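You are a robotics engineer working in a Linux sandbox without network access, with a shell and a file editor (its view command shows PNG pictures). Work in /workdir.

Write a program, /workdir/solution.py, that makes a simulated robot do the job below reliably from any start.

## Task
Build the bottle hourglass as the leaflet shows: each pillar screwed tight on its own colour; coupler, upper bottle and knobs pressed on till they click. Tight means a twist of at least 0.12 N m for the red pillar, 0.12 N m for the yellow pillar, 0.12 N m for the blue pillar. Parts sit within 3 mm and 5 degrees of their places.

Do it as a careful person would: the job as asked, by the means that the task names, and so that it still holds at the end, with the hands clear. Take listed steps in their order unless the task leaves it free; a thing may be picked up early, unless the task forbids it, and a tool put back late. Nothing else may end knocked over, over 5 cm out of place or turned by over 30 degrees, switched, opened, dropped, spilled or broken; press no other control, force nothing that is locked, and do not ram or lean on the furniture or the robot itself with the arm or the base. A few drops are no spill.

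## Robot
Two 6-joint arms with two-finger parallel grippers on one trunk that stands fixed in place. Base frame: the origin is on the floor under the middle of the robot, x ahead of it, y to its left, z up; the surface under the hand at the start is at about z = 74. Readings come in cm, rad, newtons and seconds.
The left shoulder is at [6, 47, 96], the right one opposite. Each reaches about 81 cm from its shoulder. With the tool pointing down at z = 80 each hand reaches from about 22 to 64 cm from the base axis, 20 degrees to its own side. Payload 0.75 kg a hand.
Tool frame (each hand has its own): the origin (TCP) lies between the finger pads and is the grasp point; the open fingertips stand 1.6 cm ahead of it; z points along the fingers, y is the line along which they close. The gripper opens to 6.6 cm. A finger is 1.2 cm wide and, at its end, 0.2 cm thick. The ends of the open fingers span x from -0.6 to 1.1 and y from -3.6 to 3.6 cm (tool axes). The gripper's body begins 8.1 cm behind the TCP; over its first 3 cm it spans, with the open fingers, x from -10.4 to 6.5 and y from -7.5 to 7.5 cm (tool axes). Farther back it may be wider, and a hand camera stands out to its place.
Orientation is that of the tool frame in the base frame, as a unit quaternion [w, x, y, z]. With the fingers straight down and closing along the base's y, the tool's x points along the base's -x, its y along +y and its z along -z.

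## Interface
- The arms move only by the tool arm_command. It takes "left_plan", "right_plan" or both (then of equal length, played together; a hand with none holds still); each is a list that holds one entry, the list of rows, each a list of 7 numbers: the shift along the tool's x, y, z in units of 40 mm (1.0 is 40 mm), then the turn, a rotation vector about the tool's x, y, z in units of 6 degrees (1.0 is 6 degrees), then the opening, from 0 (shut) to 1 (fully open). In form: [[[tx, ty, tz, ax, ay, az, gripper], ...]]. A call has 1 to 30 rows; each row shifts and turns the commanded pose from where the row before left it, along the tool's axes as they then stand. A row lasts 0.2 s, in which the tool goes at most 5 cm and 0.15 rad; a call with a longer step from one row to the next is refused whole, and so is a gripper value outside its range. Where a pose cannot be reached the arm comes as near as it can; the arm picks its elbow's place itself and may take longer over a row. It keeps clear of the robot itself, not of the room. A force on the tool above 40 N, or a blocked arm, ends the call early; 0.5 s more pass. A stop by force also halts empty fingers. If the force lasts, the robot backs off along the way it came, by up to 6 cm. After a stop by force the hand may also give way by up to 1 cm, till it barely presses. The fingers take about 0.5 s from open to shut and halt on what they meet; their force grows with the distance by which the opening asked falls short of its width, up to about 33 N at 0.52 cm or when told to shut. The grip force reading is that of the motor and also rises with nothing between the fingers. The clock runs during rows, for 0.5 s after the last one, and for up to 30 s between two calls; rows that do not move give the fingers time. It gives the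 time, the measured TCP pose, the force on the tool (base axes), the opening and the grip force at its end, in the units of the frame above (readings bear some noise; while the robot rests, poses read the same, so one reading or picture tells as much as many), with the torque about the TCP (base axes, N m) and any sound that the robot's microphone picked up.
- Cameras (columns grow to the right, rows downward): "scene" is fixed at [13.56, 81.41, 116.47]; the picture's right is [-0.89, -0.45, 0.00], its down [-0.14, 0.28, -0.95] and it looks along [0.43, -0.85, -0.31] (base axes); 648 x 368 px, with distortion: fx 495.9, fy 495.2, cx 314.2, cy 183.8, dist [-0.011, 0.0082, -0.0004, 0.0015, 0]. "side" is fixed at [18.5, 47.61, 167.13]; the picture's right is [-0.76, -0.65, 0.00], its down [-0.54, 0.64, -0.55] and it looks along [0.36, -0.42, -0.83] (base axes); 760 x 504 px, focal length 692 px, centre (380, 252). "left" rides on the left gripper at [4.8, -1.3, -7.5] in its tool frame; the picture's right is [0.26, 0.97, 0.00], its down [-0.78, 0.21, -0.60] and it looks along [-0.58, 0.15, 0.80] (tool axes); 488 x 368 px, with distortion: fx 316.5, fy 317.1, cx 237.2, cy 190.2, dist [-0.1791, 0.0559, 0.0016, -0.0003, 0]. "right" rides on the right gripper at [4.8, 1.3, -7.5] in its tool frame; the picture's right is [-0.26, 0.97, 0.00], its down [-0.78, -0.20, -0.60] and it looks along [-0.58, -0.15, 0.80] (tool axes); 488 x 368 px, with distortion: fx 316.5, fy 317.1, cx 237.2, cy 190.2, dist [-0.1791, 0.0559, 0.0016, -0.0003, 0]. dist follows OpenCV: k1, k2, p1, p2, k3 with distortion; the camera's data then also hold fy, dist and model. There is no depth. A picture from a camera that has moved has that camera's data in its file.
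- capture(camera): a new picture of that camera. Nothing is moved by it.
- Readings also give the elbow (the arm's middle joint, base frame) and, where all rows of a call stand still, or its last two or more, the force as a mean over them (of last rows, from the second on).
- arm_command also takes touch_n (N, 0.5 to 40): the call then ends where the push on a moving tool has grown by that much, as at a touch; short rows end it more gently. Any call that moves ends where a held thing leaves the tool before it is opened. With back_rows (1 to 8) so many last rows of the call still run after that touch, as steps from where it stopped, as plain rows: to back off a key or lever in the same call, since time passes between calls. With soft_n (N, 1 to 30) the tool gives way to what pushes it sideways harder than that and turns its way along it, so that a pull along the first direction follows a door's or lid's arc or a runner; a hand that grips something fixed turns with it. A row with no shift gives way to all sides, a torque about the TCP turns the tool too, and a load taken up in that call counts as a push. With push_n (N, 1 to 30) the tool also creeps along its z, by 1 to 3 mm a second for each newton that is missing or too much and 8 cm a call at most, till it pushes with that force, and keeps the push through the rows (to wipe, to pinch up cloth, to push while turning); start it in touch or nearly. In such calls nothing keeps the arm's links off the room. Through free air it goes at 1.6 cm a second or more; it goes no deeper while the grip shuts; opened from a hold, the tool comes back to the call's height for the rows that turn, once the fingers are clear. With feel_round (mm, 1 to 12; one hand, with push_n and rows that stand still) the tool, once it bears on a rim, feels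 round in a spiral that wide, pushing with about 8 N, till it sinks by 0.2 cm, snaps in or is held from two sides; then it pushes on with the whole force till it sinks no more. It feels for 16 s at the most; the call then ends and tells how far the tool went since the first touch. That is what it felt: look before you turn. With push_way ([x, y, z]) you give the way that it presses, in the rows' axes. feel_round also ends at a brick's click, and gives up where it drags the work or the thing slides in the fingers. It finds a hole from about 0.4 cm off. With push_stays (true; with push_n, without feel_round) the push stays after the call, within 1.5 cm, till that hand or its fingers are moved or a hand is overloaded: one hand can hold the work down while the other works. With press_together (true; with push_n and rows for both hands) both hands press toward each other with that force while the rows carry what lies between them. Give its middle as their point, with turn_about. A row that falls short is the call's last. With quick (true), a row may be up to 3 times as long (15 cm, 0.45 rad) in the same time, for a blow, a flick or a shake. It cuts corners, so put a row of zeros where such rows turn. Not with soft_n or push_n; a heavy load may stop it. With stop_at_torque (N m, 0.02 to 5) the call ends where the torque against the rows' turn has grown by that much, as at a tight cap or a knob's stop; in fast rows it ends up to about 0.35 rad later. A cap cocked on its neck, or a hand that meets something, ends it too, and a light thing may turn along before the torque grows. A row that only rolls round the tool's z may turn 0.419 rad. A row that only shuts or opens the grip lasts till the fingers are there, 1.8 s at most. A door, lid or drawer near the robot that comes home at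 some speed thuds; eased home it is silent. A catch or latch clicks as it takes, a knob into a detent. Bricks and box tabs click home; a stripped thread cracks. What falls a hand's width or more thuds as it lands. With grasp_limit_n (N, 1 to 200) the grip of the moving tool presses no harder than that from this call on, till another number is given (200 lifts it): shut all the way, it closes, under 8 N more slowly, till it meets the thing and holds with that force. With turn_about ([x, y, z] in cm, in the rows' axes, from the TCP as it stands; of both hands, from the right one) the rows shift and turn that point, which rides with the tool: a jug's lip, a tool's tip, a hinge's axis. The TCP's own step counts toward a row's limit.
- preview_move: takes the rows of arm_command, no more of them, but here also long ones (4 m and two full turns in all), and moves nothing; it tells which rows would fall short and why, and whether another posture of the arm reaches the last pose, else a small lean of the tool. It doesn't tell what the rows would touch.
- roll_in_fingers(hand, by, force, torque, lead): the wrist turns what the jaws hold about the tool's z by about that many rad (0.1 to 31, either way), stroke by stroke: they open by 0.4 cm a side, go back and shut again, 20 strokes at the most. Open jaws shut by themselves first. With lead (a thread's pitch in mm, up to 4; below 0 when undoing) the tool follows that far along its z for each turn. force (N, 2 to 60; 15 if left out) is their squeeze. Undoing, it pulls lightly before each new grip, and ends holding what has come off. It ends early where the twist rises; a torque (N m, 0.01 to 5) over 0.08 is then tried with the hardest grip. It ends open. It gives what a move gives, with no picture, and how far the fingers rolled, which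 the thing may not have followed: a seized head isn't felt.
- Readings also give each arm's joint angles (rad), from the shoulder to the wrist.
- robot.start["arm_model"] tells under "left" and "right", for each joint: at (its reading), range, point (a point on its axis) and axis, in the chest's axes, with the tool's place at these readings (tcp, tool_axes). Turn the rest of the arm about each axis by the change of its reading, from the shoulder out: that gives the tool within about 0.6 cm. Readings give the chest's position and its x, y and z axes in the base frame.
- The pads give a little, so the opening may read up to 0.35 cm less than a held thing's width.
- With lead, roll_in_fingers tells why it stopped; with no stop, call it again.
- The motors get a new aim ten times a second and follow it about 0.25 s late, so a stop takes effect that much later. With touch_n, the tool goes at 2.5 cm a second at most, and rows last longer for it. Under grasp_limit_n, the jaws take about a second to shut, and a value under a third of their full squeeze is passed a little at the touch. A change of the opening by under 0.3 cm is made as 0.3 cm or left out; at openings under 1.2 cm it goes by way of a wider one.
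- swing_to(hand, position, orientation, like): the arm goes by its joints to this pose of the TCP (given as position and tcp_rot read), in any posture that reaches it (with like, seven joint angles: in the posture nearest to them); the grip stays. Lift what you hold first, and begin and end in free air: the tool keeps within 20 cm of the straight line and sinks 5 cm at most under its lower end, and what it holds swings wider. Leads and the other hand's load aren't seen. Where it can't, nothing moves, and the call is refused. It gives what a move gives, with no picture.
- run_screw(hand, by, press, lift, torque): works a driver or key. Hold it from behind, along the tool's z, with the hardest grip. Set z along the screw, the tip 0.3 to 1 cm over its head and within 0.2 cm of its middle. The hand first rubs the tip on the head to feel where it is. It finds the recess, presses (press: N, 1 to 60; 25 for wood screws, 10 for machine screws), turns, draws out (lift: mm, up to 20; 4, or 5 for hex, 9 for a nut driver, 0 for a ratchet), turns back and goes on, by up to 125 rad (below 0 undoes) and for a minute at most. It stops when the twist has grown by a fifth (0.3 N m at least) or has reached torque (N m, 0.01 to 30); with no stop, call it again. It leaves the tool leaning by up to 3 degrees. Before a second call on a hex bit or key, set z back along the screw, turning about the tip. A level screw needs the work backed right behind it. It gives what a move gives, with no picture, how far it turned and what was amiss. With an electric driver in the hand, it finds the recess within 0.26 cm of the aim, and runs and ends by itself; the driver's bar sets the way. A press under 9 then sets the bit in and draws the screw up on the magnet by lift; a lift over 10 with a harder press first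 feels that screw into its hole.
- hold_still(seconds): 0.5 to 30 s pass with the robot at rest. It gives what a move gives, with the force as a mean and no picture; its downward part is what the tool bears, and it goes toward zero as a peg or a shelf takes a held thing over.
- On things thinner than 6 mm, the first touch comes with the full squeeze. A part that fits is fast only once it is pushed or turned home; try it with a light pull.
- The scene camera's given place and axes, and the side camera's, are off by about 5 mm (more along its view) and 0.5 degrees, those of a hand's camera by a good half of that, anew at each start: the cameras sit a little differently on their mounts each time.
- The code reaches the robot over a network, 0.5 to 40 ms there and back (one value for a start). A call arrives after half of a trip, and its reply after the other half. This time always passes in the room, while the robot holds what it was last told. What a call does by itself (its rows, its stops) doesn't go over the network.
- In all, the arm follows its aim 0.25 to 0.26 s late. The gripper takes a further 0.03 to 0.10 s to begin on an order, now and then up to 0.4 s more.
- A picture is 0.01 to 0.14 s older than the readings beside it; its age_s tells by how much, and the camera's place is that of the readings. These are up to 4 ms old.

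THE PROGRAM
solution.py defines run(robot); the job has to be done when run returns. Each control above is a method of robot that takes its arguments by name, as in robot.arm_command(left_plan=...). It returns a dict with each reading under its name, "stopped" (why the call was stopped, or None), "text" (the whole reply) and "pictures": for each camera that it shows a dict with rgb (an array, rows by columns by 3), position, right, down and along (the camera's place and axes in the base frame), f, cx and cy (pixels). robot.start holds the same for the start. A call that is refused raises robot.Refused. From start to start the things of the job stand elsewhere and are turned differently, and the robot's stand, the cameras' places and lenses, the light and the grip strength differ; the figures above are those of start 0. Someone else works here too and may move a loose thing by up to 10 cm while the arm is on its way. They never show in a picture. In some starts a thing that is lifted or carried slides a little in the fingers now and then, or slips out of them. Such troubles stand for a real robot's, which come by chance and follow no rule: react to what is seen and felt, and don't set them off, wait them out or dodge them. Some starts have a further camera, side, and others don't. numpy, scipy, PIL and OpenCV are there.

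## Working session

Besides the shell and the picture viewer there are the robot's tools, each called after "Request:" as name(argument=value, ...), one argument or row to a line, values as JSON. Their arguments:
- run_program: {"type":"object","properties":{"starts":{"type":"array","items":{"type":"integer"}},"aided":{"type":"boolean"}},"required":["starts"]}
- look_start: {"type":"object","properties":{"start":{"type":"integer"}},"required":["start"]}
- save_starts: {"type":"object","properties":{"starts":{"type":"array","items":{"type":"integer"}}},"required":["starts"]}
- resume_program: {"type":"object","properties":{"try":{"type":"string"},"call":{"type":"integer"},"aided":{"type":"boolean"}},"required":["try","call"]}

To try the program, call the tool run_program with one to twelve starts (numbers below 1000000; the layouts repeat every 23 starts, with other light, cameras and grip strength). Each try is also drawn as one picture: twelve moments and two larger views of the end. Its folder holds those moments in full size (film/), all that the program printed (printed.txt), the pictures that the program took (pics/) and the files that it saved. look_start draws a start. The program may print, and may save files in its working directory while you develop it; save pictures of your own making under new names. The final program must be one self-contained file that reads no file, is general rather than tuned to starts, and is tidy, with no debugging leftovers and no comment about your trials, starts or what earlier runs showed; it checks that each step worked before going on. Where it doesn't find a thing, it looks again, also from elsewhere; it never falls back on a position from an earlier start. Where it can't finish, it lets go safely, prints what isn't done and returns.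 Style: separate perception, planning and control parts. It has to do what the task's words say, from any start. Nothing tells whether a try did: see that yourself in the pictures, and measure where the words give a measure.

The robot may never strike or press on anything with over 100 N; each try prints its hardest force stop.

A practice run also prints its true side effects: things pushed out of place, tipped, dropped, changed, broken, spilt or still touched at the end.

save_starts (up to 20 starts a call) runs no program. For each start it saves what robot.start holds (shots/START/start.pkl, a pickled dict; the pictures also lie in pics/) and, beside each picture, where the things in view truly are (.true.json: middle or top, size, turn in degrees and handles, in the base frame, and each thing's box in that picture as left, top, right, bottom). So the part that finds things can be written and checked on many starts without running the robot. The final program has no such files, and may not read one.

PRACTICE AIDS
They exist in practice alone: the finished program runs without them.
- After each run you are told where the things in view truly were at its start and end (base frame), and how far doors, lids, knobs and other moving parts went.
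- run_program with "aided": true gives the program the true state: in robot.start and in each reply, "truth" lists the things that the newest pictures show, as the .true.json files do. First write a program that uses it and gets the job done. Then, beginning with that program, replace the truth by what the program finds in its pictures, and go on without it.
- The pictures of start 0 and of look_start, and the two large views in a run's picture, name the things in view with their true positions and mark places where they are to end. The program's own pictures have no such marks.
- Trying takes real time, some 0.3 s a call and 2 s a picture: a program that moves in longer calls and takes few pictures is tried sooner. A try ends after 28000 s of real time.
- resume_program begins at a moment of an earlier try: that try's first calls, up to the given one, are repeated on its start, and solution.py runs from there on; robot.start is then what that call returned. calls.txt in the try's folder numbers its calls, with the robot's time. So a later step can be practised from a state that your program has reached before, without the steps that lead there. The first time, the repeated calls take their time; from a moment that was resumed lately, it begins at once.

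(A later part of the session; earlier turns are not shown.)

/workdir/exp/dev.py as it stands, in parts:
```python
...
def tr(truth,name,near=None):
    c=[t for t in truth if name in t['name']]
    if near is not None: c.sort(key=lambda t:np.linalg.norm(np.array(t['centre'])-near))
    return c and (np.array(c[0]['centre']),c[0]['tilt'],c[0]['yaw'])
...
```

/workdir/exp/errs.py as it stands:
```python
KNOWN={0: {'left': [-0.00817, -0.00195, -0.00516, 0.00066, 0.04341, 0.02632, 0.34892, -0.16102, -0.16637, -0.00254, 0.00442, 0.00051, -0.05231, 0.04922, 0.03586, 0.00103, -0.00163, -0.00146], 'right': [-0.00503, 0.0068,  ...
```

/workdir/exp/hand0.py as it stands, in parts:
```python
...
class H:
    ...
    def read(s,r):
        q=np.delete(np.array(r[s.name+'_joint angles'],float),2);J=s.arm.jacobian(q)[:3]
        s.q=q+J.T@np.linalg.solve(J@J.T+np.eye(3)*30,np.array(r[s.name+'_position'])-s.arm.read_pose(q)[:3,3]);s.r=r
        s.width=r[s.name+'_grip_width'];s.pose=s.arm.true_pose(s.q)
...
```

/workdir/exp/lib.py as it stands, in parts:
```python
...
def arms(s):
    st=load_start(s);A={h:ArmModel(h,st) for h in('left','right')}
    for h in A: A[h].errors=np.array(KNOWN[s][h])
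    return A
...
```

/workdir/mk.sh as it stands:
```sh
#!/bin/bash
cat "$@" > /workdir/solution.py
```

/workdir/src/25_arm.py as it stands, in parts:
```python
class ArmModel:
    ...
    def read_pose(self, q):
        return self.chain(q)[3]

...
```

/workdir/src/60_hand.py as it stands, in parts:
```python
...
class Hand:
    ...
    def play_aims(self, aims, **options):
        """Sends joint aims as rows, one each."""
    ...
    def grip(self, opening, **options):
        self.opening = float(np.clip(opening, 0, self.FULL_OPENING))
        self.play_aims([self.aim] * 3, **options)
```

Request:
resume_program(
  try="017_start0",
  call=177,
  aided=true,
)

```text
start 0: the program ran to its end; ended at 197 s after 52 calls; force stops 0; side effects: hourglass foot is still touched; hourglass yellow is still touched; picture: runs/021_start0/film.png
truly, at the start (base frame, cm): hourglass foot middle [48.5, -2.0, 75.1], turned -175.0 degrees; brass collar middle [55.7, 34.2, 75.0], turned -33.0 degrees; brass collar middle [52.1, 29.6, 75.0], turned 156.0 degrees; brass collar middle [59.3, 28.3, 75.0], turned 40.0 degrees; three-armed yoke middle [51.6, 18.5, 76.0], turned 90.0 degrees; cork cup middle [56.2, -39.0, 75.7], turned 158.0 degrees; cork cup middle [44.2, -34.7, 75.7], turned -88.0 degrees; sand-filled mini bottle middle [58.0, -21.0, 79.1], turned -74.0 degrees; red pillar middle [65.0, 24.0, 86.0], turned -90.0 degrees; ball knob middle [60.5, 20.6, 75.7], turned -84.0 degrees; yellow pillar middle [65.0, 16.0, 86.0], turned -90.0 degrees; ball knob middle [39.0, 24.1, 75.1], turned 58.0 degrees; blue pillar middle [65.0, 32.0, 86.0], turned -90.0 degrees; ball knob middle [64.8, 38.4, 75.1], turned -118.0 degrees; neck coupler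 middle [64.7, -35.6, 76.1], turned -172.0 degrees; empty mini bottle middle [60.6, -29.7, 79.1], turned -83.0 degrees
truly, at the end (base frame, cm): hourglass foot middle [32.3, 0.8, 75.1], turned -179.0 degrees; brass collar middle [55.7, 34.2, 75.0], turned -33.0 degrees; brass collar middle [52.1, 29.6, 75.0], turned 156.0 degrees; brass collar middle [59.3, 28.3, 75.0], turned 40.0 degrees; three-armed yoke middle [51.6, 18.5, 76.0], turned 90.0 degrees; cork cup middle [56.2, -39.0, 75.7], turned 158.0 degrees; cork cup middle [44.2, -34.7, 75.7], turned -88.0 degrees; sand-filled mini bottle middle [58.0, -21.0, 79.1], turned -74.0 degrees; red pillar middle [65.0, 24.0, 86.0], turned -90.0 degrees; ball knob middle [60.5, 20.6, 75.7], turned -84.0 degrees; yellow pillar middle [37.1, 3.7, 86.8], turned -126.0 degrees; ball knob middle [39.0, 24.1, 75.1], turned 58.0 degrees; blue pillar middle [65.0, 32.0, 86.0], turned -90.0 degrees; ball knob middle [64.8, 38.4, 75.1], turned -118.0 degrees; empty mini bottle middle [60.6, -29.7, 79.1], turned -83.0 degrees; hourglass bottles tray middle [53.2, -27.4, 76.1], turned -88.0 degrees
[2.36]
[ 0.17 -0.03  0.51] [-1.9 -4.4  3.7]
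[0.22 0.08 0.25] [-1.4 -1.9 14.3]
F6 q6 2.798 lag -2.0 tq -0.01 6.2 1.0 (array([32.1,  0.8]), -177.0) []
 q6 2.023 lag 13.0 tq 0.10 6.2 -43.0 (array([32.1,  0.8]), -177.0) []
 q6 1.232 lag 12.0 tq 0.07 5.6 -88.0 (array([32.1,  0.8]), -177.0) []
 q6 0.443 lag 13.0 tq 0.06 4.5 -107.0 (array([32.1,  0.8]), -177.0) []
10 q6 0.346 lag 16.0 tq 0.17 9.2 -107.0 (array([32.1,  0.8]), -177.0) []
10 q6 0.239 lag 9.0 tq 0.17 9.8 -107.0 (array([32.1,  0.8]), -177.0) []
10 q6 0.145 lag 15.0 tq 0.23 10.0 -108.0 (array([32.2,  0.8]), -178.0) []
14 q6 0.040 lag 10.0 tq 0.13 13.3 -108.0 (array([32.2,  0.8]), -178.0) []
14 q6 -0.054 lag 16.0 tq 0.17 11.8 -108.0 (array([32.2,  0.8]), -178.0) []
14 q6 -0.155 lag 15.0 tq 0.16 11.4 -108.0 (array([32.2,  0.8]), -178.0) []
20 q6 -0.255 lag 15.0 tq 0.24 19.4 -111.0 (array([32.2,  0.8]), -178.0) []
20 q6 -0.356 lag 14.0 tq 0.23 19.7 -115.0 (array([32.2,  0.8]), -178.0) []
20 q6 -0.456 lag 14.0 tq 0.24 19.5 -117.0 (array([32.2,  0.8]), -178.0) []
27 q6 -0.553 lag 17.0 tq 0.29 25.8 -119.0 (array([32.2,  0.8]), -178.0) []
27 q6 -0.654 lag 16.0 tq 0.23 26.0 -119.0 (array([32.3,  0.8]), -179.0) []
27 q6 -0.756 lag 14.0 tq 0.20 24.4 -119.0 (array([32.3,  0.8]), -179.0) []
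200 q6 -0.862 lag 8.0 tq 0.01 32.1 -119.0 (array([32.3,  0.8]), -179.0) []
200 q6 -0.956 lag 14.0 tq 0.31 31.7 -123.0 (array([32.3,  0.8]), -179.0) []
200 q6 -1.059 lag 11.0 tq 0.24 30.9 -126.0 (array([32.3,  0.8]), -179.0) []
```

```bash
cd /workdir; cat > exp/a16.py <<'E'
exec(open('/workdir/exp/lib.py').read())
A=arms(0);a=A['left']
for run in sys.argv[1:]:
  for e in pickle.load(open(f'runs/{run}_start0/log.pkl','rb')):
    if 'qc' in e and e['h']=='left':
        r=e['r'];z=a.read_pose(e['q'])[:3,2];print('%.2f lag %5.1f t6 %.3f'%(e['q'][5],1000*(e['q'][5]-e['qc'][5]),-z@r['left_wrist_torque']),np.array(r['left_wrist_torque']),np.array(r['left_wrist_force']),r['left_grip_width'],r['left_gripper_force'],e['pose'][:3,3])
E
python exp/a16.py 021; python exp/a16.py 017 | tail -12
```

```text
2.80 lag  -2.0 t6 -0.010 [-0.1  -0.14 -0.01] [-2.7  4.9  0.4] 2.09 6.2 [36.81  3.87 92.87]
2.02 lag  13.0 t6 0.103 [-0.18 -0.1   0.1 ] [-3.8  5.1 -0.3] 2.09 6.2 [36.77  3.88 92.86]
1.23 lag  12.0 t6 0.070 [-0.13 -0.15  0.07] [-5.2  8.1  1. ] 2.09 5.6 [36.74  3.91 92.84]
0.44 lag  13.0 t6 0.066 [-0.18 -0.01  0.06] [-0.1  1.8 -0.1] 2.09 4.5 [36.77  3.93 92.81]
0.43 lag   5.0 t6 0.096 [0.15 0.03 0.1 ] [ 1.1 -2.8  0.6] 2.09 8.8 [36.77  3.92 92.81]
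0.35 lag  16.0 t6 0.169 [0.11 0.13 0.17] [ 4.8 -7.   3.2] 2.09 9.2 [36.77  3.91 92.83]
0.24 lag   9.0 t6 0.165 [ 0.14 -0.01  0.17] [ 1.6 -2.2 -0.1] 2.09 9.8 [36.78  3.92 92.83]
0.14 lag  15.0 t6 0.231 [0.05 0.11 0.23] [ 4.7 -6.6  1.6] 2.09 10.0 [36.81  3.94 92.82]
0.14 lag  10.0 t6 0.186 [ 0.11 -0.01  0.19] [ 2.5 -3.3  0.1] 2.09 12.9 [36.8   3.93 92.82]
0.04 lag  10.0 t6 0.132 [-0.12 -0.1   0.13] [-3.4  6.2  0.3] 2.09 13.3 [36.81  3.96 92.83]
-0.05 lag  16.0 t6 0.174 [-0.07  0.07  0.17] [ 0.9 -1.4 -0.3] 2.09 11.8 [36.84  3.95 92.83]
-0.15 lag  15.0 t6 0.159 [0.1  0.1  0.16] [ 4.6 -5.2  0.8] 2.05 11.4 [36.84  3.97 92.84]
-0.16 lag   9.0 t6 0.185 [0.15 0.   0.19] [ 1.6 -2.9  0. ] 2.02 18.7 [36.84  3.97 92.84]
-0.26 lag  15.0 t6 0.242 [0.06 0.19 0.24] [ 6.2 -6.4  2.6] 2.05 19.4 [36.88  3.92 92.83]
-0.36 lag  14.0 t6 0.231 [-0.11 -0.11  0.23] [ 0.3  0.8 -0.6] 2.05 19.7 [36.87  3.97 92.83]
-0.46 lag  14.0 t6 0.236 [0.15 0.06 0.24] [ 3.8 -2.9  3. ] 2.05 19.5 [36.92  4.01 92.84]
-0.46 lag  11.0 t6 0.259 [-0.13 -0.2   0.26] [-3.9  8.5 -0.4] 2.05 26.7 [36.92  4.04 92.84]
-0.55 lag  17.0 t6 0.295 [-0.17  0.    0.29] [-2.8  7.2  0.3] 2.05 25.8 [36.95  4.11 92.85]
-0.65 lag  16.0 t6 0.230 [0.09 0.16 0.23] [ 6.7 -5.1  2.2] 2.02 26.0 [37.06  4.12 92.87]
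-0.76 lag  14.0 t6 0.194 [0.21 0.11 0.2 ] [ 6.9 -7.4  4.9] 1.98 24.4 [37.17  4.18 92.84]
-0.76 lag   7.0 t6 0.218 [0.19 0.23 0.22] [ 7.1 -6.9  4.1] 1.98 33.2 [37.18  4.18 92.83]
-0.86 lag   8.0 t6 0.014 [-0.17 -0.12  0.01] [-2.9  5.9 -0.1] 1.94 32.1 [37.16  4.33 92.85]
-0.96 lag  14.0 t6 0.304 [0.22 0.13 0.31] [ 2.3 -1.4 -0.8] 1.94 31.7 [37.2   4.34 92.86]
-1.06 lag  11.0 t6 0.242 [-0.1  -0.07  0.24] [-3.7  9.5 -0.2] 1.91 30.9 [37.35  4.33 92.88]
-2.79 lag   9.0 t6 0.061 [0.06 0.12 0.06] [ 5.4 -6.5  1.1] 3.35 0.0 [36.59  3.74 92.76]
2.79 lag -14.0 t6 -0.052 [ 0.03 -0.04 -0.05] [ 3.6 -4.7  1.1] 3.35 0.0 [36.56  3.73 92.77]
2.80 lag  -2.0 t6 -0.026 [-0.16  0.   -0.03] [-3.   6.5  0. ] 2.09 19.0 [36.47  3.88 92.77]
1.41 lag  14.0 t6 0.051 [-0.17 -0.15  0.05] [0.4 0.2 0.1] 2.09 19.5 [36.59  3.79 92.76]
0.01 lag  14.0 t6 0.119 [-0.06 -0.13  0.12] [-4.7  6.5 -0.3] 2.09 18.7 [36.59  3.87 92.83]
-1.39 lag  12.0 t6 0.089 [-0.08 -0.17  0.09] [-5.   7.6 -0.2] 2.09 19.5 [36.65  3.98 92.83]
-2.78 lag  16.0 t6 0.101 [0.01 0.07 0.1 ] [0.1 0.5 0.1] 2.09 18.8 [36.66  3.85 92.85]
-2.80 lag   4.0 t6 0.067 [0.09 0.   0.07] [ 2.7 -3.7 -0.1] 3.38 0.1 [36.66  3.75 92.85]
2.79 lag  -6.0 t6 -0.108 [-0.04  0.01 -0.11] [ 0.2  0.  -1. ] 3.38 0.1 [36.65  3.78 92.89]
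2.80 lag   0.0 t6 -0.074 [ 0.22  0.12 -0.07] [ 7.2 -8.1  4.9] 2.02 19.5 [36.82  3.88 92.89]
1.42 lag  15.0 t6 0.022 [-0.03  0.03  0.02] [ 3.5 -3.   0.4] 2.02 19.1 [36.78  3.9  92.89]
0.02 lag  17.0 t6 0.088 [-0.02 -0.1   0.09] [ 1.3 -2.   0.4] 2.02 19.2 [36.46  3.73 92.9 ]
```

```bash
cd /workdir; sed -n '178,190p' runs/021_start0/calls.txt; python - <<'E'
s=open('/workdir/exp/dev.py').read()
s+='''
def aims_from(run,robot,*hands):
    G=[e for e in pickle.load(open('/workdir/runs/%s/log.pkl'%run,'rb')) if 'qc' in e and e['r']['t']<=robot.start['t']+0.01]
    for h in hands:
        g=[e for e in G if e['h']==h.name]
        if g: h.aim=g[-1]['qc']
'''
open('/workdir/exp/dev.py','w').write(s)
E
cat > exp/e15.py <<'E'
START=0
def roll(h,q6,step=0.4,**o):
    n=int(abs(q6-h.aim[5])/step)+1
    h.play_aims([np.r_[h.aim[:5],a] for a in np.linspace(h.aim[5],q6,n+1)[1:]],**o)
def job(robot,L,R):
    aims_from('017_start0',robot,L);aims_from('021_start0',robot,R);L.opening=3.4;R.opening=0
    def rep(tag):
        t=robot.capture(camera='side')['truth'];y,f=tr(t,'yellow'),tr(t,'foot')
        print(tag,'q6 %.2f lag %.0f tq %.2f'%(L.q[5],1000*(L.q[5]-L.aim[5]),L.reply['left_wrist_torque'][2]),L.width,y and y[2],f and f[2],L.reply['text'].split('chest axes')[1][54:150])
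    for F,amounts in ((14,(1.19,1.19)),(14,(0.79,)),(20,(0.79,)),(200,(0.79,)),(200,(0.79,)),(200,(0.79,))):
        L.grip(0,grasp_limit_n=F)
        for a in amounts: roll(L,L.aim[5]-a);rep(F)
        L.grip(3.2);roll(L,2.0)
    L.grip(0)
    for k in range(8): roll(L,L.aim[5]+0.1,0.11);rep('undo')
E
./mk.sh src/[0-8]* exp/errs.py exp/dev.py exp/e15.py
```

```text
178 161.5 s arm_command
179 162.2 s swing_to
180 162.2 s capture
181 163.7 s arm_command
182 165.2 s swing_to
183 166.1 s swing_to
184 167.0 s arm_command
185 168.5 s arm_command
186 170.2 s arm_command
187 172.3 s arm_command
188 172.3 s capture
189 173.2 s arm_command
190 173.2 s capture
```

Request:
resume_program(
  try="021_start0",
  call=186,
  aided=true,
)

```text
start 0: the program ran to its end; ended at 208 s after 49 calls; force stops 0; side effects: hourglass foot is still touched; hourglass yellow is still touched; picture: runs/022_start0/film.png
truly, at the start (base frame, cm): hourglass foot middle [48.5, -2.0, 75.1], turned -175.0 degrees; brass collar middle [55.7, 34.2, 75.0], turned -33.0 degrees; brass collar middle [52.1, 29.6, 75.0], turned 156.0 degrees; brass collar middle [59.3, 28.3, 75.0], turned 40.0 degrees; three-armed yoke middle [51.6, 18.5, 76.0], turned 90.0 degrees; cork cup middle [56.2, -39.0, 75.7], turned 158.0 degrees; cork cup middle [44.2, -34.7, 75.7], turned -88.0 degrees; sand-filled mini bottle middle [58.0, -21.0, 79.1], turned -74.0 degrees; red pillar middle [65.0, 24.0, 86.0], turned -90.0 degrees; ball knob middle [60.5, 20.6, 75.7], turned -84.0 degrees; yellow pillar middle [65.0, 16.0, 86.0], turned -90.0 degrees; ball knob middle [39.0, 24.1, 75.1], turned 58.0 degrees; blue pillar middle [65.0, 32.0, 86.0], turned -90.0 degrees; ball knob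 middle [64.8, 38.4, 75.1], turned -118.0 degrees; neck coupler middle [64.7, -35.6, 76.1], turned -172.0 degrees; empty mini bottle middle [60.6, -29.7, 79.1], turned -83.0 degrees
truly, at the end (base frame, cm): hourglass foot middle [32.6, 0.8, 75.1], turned 178.0 degrees; brass collar middle [55.7, 34.2, 75.0], turned -33.0 degrees; brass collar middle [52.1, 29.6, 75.0], turned 156.0 degrees; brass collar middle [59.3, 28.3, 75.0], turned 40.0 degrees; three-armed yoke middle [51.6, 18.5, 76.0], turned 90.0 degrees; cork cup middle [56.2, -39.0, 75.7], turned 158.0 degrees; cork cup middle [44.2, -34.7, 75.7], turned -88.0 degrees; sand-filled mini bottle middle [58.0, -21.0, 79.1], turned -74.0 degrees; red pillar middle [65.0, 24.0, 86.0], turned -90.0 degrees; ball knob middle [60.5, 20.6, 75.7], turned -84.0 degrees; yellow pillar middle [37.5, 3.5, 86.8], turned -128.0 degrees; ball knob middle [39.0, 24.1, 75.1], turned 58.0 degrees; blue pillar middle [65.0, 32.0, 86.0], turned -90.0 degrees; ball knob middle [64.8, 38.4, 75.1], turned -118.0 degrees; empty mini bottle middle [60.6, -29.7, 79.1], turned -83.0 degrees; hourglass bottles tray middle [53.2, -27.4, 76.1], turned -88.0 degrees
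14 q6 1.62 lag 2813 tq 0.10 2.05 -66.0 -177.0 0.0001, 1.0]]
14 q6 0.43 lag 2811 tq 0.11 2.09 -116.0 -179.0 0.0001, 1.0]]
14 q6 2.28 lag 1068 tq 0.16 2.05 -117.0 -179.0  1.0]]
20 q6 2.29 lag 1076 tq 0.18 2.09 -125.0 -179.0  1.0]]
200 q6 2.29 lag 1075 tq 0.17 2.05 -126.0 -180.0  1.0]]
200 q6 2.28 lag 1073 tq 0.14 2.02 -126.0 180.0  1.0]]
200 q6 2.28 lag 1071 tq 0.20 1.94 -127.0 179.0 0.0001, 1.0]]
undo q6 3.06 lag 960 tq 0.03 2.02 -127.0 179.0 0.0001, 1.0]]
undo q6 3.06 lag 860 tq 0.04 2.02 -127.0 179.0  1.0]]
undo q6 3.06 lag 758 tq 0.11 2.02 -127.0 179.0 0.0001, 1.0]]
undo q6 3.06 lag 658 tq -0.04 2.02 -127.0 179.0 0.0001, 1.0]]
undo q6 3.06 lag 558 tq -0.05 2.02 -127.0 179.0 0.0001, 1.0]]
undo q6 3.06 lag 458 tq 0.02 2.02 -127.0 179.0 0.0001, 1.0]]
undo q6 3.06 lag 358 tq 0.05 2.02 -127.0 179.0  1.0]]
undo q6 3.06 lag 258 tq -0.03 2.02 -128.0 178.0 0.0001, 1.0]]
```

```bash
cd /workdir; cat > exp/e15.py <<'E'
START=0
def roll(h,q6,step=0.4,**o):
    n=int(abs(q6-h.aim[5])/step)+1
    h.play_aims([np.r_[h.aim[:5],a] for a in np.linspace(h.aim[5],q6,n+1)[1:]],**o)
def job(robot,L,R):
    aims_from('017_start0',robot,L);aims_from('021_start0',robot,R);L.opening=3.4;R.opening=0;L.aim[5]=L.q[5]
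    def rep(tag):
        t=robot.capture(camera='side')['truth'];y,f=tr(t,'yellow'),tr(t,'foot')
        print(tag,'q6 %.2f lag %.0f tq %.2f'%(L.q[5],1000*(L.q[5]-L.aim[5]),L.reply['left_wrist_torque'][2]),L.width,y and f and (y[2]-f[2]-177+180)%360-180,L.reply['stopped'],L.reply['text'].split('chest axes')[1].split(']]')[1][:200])
    for tq in (0.05,0.1,0.14,0.18,0.22,0.28,0.35):
        L.grip(0,grasp_limit_n=200)
        try: roll(L,L.aim[5]-(2.4 if tq==0.05 else 0.9),0.1,stop_at_torque=tq)
        except Setback: pass
        rep(tq)
        if L.reply['stopped']: L.aim[5]=L.q[5]
        L.grip(3.2);roll(L,1.5)
    L.grip(0)
    for k in range(8): roll(L,L.aim[5]+0.06,0.11);rep('undo')
E
./mk.sh src/[0-8]* exp/errs.py exp/dev.py exp/e15.py
```

```text
(no output)
```

Request:
resume_program(
  try="021_start0",
  call=186,
  aided=true,
)

```text
start 0: the program ran to its end; ended at 228 s after 52 calls; force stops 0; side effects: hourglass yellow is still touched; picture: runs/023_start0/film.png
truly, at the start (base frame, cm): hourglass foot middle [48.5, -2.0, 75.1], turned -175.0 degrees; brass collar middle [55.7, 34.2, 75.0], turned -33.0 degrees; brass collar middle [52.1, 29.6, 75.0], turned 156.0 degrees; brass collar middle [59.3, 28.3, 75.0], turned 40.0 degrees; three-armed yoke middle [51.6, 18.5, 76.0], turned 90.0 degrees; cork cup middle [56.2, -39.0, 75.7], turned 158.0 degrees; cork cup middle [44.2, -34.7, 75.7], turned -88.0 degrees; sand-filled mini bottle middle [58.0, -21.0, 79.1], turned -74.0 degrees; red pillar middle [65.0, 24.0, 86.0], turned -90.0 degrees; ball knob middle [60.5, 20.6, 75.7], turned -84.0 degrees; yellow pillar middle [65.0, 16.0, 86.0], turned -90.0 degrees; ball knob middle [39.0, 24.1, 75.1], turned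 58.0 degrees; blue pillar middle [65.0, 32.0, 86.0], turned -90.0 degrees; ball knob middle [64.8, 38.4, 75.1], turned -118.0 degrees; neck coupler middle [64.7, -35.6, 76.1], turned -172.0 degrees; empty mini bottle middle [60.6, -29.7, 79.1], turned -83.0 degrees
truly, at the end (base frame, cm): hourglass foot middle [34.6, 9.7, 75.8], turned 59.0 degrees; brass collar middle [56.4, 34.0, 75.0], turned -29.0 degrees; brass collar middle [53.1, 29.2, 75.0], turned 160.0 degrees; brass collar middle [60.4, 28.3, 75.0], turned 44.0 degrees; three-armed yoke middle [53.2, 18.2, 76.0], turned 93.0 degrees; cork cup middle [56.2, -39.0, 75.7], turned 158.0 degrees; cork cup middle [44.2, -34.7, 75.7], turned -88.0 degrees; sand-filled mini bottle middle [58.0, -21.0, 79.1], turned -74.0 degrees; red pillar middle [66.3, 24.4, 86.0], turned -87.0 degrees; ball knob middle [61.9, 20.8, 75.7], turned -81.0 degrees; yellow pillar middle [34.9, 2.9, 86.8], turned 113.0 degrees; ball knob middle [39.0, 24.1, 75.1], turned 58.0 degrees; blue pillar middle [65.9, 32.4, 86.0], turned -86.0 degrees; ball knob middle [64.8, 38.5, 75.1], turned -118.0 degrees; empty mini bottle middle [60.6, -29.7, 79.1], turned -83.0 degrees; hourglass bottles tray middle [53.2, -27.4, 76.1], turned -88.0 degrees
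0.05 q6 0.89 lag 0 tq -0.19 2.02 -108.0 stopped in row 20 (left hand): the torque grew by the amount asked; the commanded pose is now the measured one 
stopped in row 20 (left hand): the torque grew by the amount asked; the commanded pose is now the measured one
0.1 q6 1.33 lag 0 tq -0.13 2.02 -112.0 stopped in row 3 (left hand): the torque grew by the amount asked; the commanded pose is now the measured one 
stopped in row 3 (left hand): the torque grew by the amount asked; the commanded pose is now the measured one
0.14 q6 1.28 lag 0 tq -0.14 2.02 -114.0 stopped in row 4 (left hand): the torque grew by the amount asked; the commanded pose is now the measured one 
stopped in row 4 (left hand): the torque grew by the amount asked; the commanded pose is now the measured one
0.18 q6 0.62 lag 18 tq 0.12 2.02 -118.0 None 
0.22 q6 0.62 lag 23 tq 0.20 2.05 -118.0 None 
0.28 q6 0.62 lag 23 tq 0.31 2.05 -123.0 None 
0.35 q6 0.62 lag 20 tq 0.10 0.0 -123.0 None 
undo q6 1.56 lag 4 tq -0.11 0.0 -123.0 None 
undo q6 1.62 lag 1 tq -0.10 0.0 -123.0 None 
undo q6 1.68 lag -3 tq -0.08 0.0 -123.0 None 
undo q6 1.74 lag 4 tq -0.12 0.0 -123.0 None 
undo q6 1.80 lag 5 tq -0.08 0.0 -123.0 None 
undo q6 1.86 lag 1 tq -0.05 0.0 -123.0 None 
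undo q6 1.93 lag 5 tq -0.11 0.0 -123.0 None 
undo q6 1.98 lag 1 tq -0.09 0.0 -123.0 None
```

```bash
cd /workdir; python exp/a16.py 023 | head -32; python - <<'E'
import cv2
im=cv2.imread('/workdir/runs/023_start0/film.png');cv2.imwrite('/workdir/v/a.png',im[:600])
E
```

```text
2.80 lag   0.0 t6 0.046 [0.21 0.09 0.05] [ 5.7 -8.1  4.5] 2.02 32.8 [36.79  3.88 92.95]
0.89 lag   0.0 t6 -0.191 [-0.11 -0.15 -0.19] [-3.2  4.   0.4] 2.02 33.1 [36.72  3.93 92.93]
0.91 lag  12.0 t6 -0.018 [ 0.04  0.13 -0.02] [ 3.2 -3.8  0.7] 3.2 0.0 [36.8   3.86 92.94]
1.51 lag   6.0 t6 -0.042 [ 0.08  0.04 -0.04] [ 3.1 -3.4  0.9] 3.2 0.1 [36.8   3.86 92.94]
1.51 lag  11.0 t6 -0.100 [-0.07 -0.09 -0.1 ] [ 1.6 -1.7  0.4] 2.02 32.3 [36.78  3.89 92.93]
1.33 lag   0.0 t6 -0.132 [-0.1  -0.18 -0.13] [-3.8  5.3  0.3] 2.02 33.4 [36.61  3.81 92.93]
1.33 lag   6.0 t6 -0.086 [-0.12  0.   -0.09] [-2.2  3.6 -1.6] 3.2 0.1 [36.63  3.84 92.94]
1.51 lag   8.0 t6 -0.021 [ 0.   -0.02 -0.02] [ 1.8 -2.8  1. ] 3.2 0.0 [36.7   3.77 92.94]
1.51 lag   8.0 t6 -0.093 [-0.04 -0.14 -0.09] [ 0.5 -0.2 -0.4] 2.05 33.6 [36.66  3.77 92.93]
1.28 lag   0.0 t6 -0.142 [ 0.   -0.09 -0.14] [-2.7  3.9  0.4] 2.02 32.6 [36.68  3.86 92.92]
1.29 lag  11.0 t6 -0.057 [-0.12 -0.05 -0.06] [-1.7  2.9 -1.4] 3.2 0.0 [36.77  3.81 92.93]
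1.50 lag   4.0 t6 -0.051 [ 0.09  0.05 -0.05] [ 2.7 -3.8 -0.3] 3.2 0.1 [36.76  3.77 92.93]
1.51 lag  11.0 t6 0.018 [-0.1  -0.18  0.02] [-2.4  2.7  0.6] 2.05 32.9 [36.73  3.8  92.93]
0.62 lag  18.0 t6 0.120 [-0.1  -0.1   0.12] [-3.7  3.3  0.7] 2.02 33.1 [36.47  3.64 92.9 ]
0.62 lag  16.0 t6 0.024 [-0.12 -0.01  0.02] [-3.2  5.  -0.7] 3.2 0.0 [36.52  3.75 92.92]
1.50 lag  -1.0 t6 -0.049 [-0.08 -0.06 -0.05] [-3.3  4.2 -0.9] 3.2 0.0 [36.56  3.77 92.97]
1.51 lag   6.0 t6 -0.066 [ 0.3   0.1  -0.06] [ 3.3 -5.8  3.4] 2.05 32.8 [36.68  3.81 92.94]
0.62 lag  23.0 t6 0.197 [ 0.05 -0.05  0.2 ] [-0.7 -0.7  0.2] 2.05 33.3 [36.68  3.79 92.94]
0.62 lag  20.0 t6 0.070 [0.03 0.05 0.07] [-0.3  0.   0.4] 3.24 0.0 [36.73  3.82 92.94]
1.50 lag   1.0 t6 -0.059 [-0.07 -0.05 -0.06] [-1.   0.  -0.9] 3.24 0.1 [36.69  3.79 92.92]
1.51 lag   6.0 t6 -0.079 [-0.14 -0.14 -0.08] [-3.1  4.3  0.1] 2.05 33.2 [36.65  3.83 92.92]
0.62 lag  23.0 t6 0.299 [0.53 0.19 0.31] [ 3.6 -5.9  5.2] 2.05 32.8 [36.63  3.85 92.93]
0.62 lag  16.0 t6 0.050 [0.08 0.08 0.05] [ 5.9 -6.2  0.8] 3.24 0.2 [36.73  3.8  92.72]
1.50 lag  -1.0 t6 -0.101 [-0.06 -0.1  -0.1 ] [-1.7  3.4 -1.1] 3.24 0.1 [36.95  4.01 92.75]
1.50 lag   4.0 t6 -0.063 [ 0.08 -0.01 -0.06] [ 1.9 -1.7  0.1] 0.0 23.2 [36.9   3.98 92.75]
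0.62 lag  20.0 t6 0.096 [0.17 0.05 0.1 ] [-1.3  2.   0.3] 0.0 23.3 [36.74  3.83 93.03]
0.62 lag  16.0 t6 0.052 [0.05 0.12 0.05] [ 0.  -0.2  0.3] 3.2 0.0 [36.81  3.86 93.04]
1.50 lag   3.0 t6 -0.087 [-0.01  0.07 -0.09] [ 0.7 -0.7 -0.3] 3.2 0.1 [36.88  3.91 92.91]
1.50 lag   4.0 t6 0.002 [-0.06 -0.01  0.  ] [-1.4  2.2 -1.2] 0.0 25.5 [36.84  3.96 92.91]
1.56 lag   4.0 t6 -0.109 [ 0.02  0.06 -0.11] [ 2.8 -2.8  1.7] 0.0 25.4 [36.88  3.91 92.92]
1.62 lag   1.0 t6 -0.097 [-0.16 -0.07 -0.1 ] [-2.5  4.  -1.2] 0.0 25.3 [36.82  3.95 92.92]
1.68 lag  -3.0 t6 -0.079 [-0.03 -0.01 -0.08] [ 2.  -2.   1.6] 0.0 25.3 [36.9   3.89 92.91]
```

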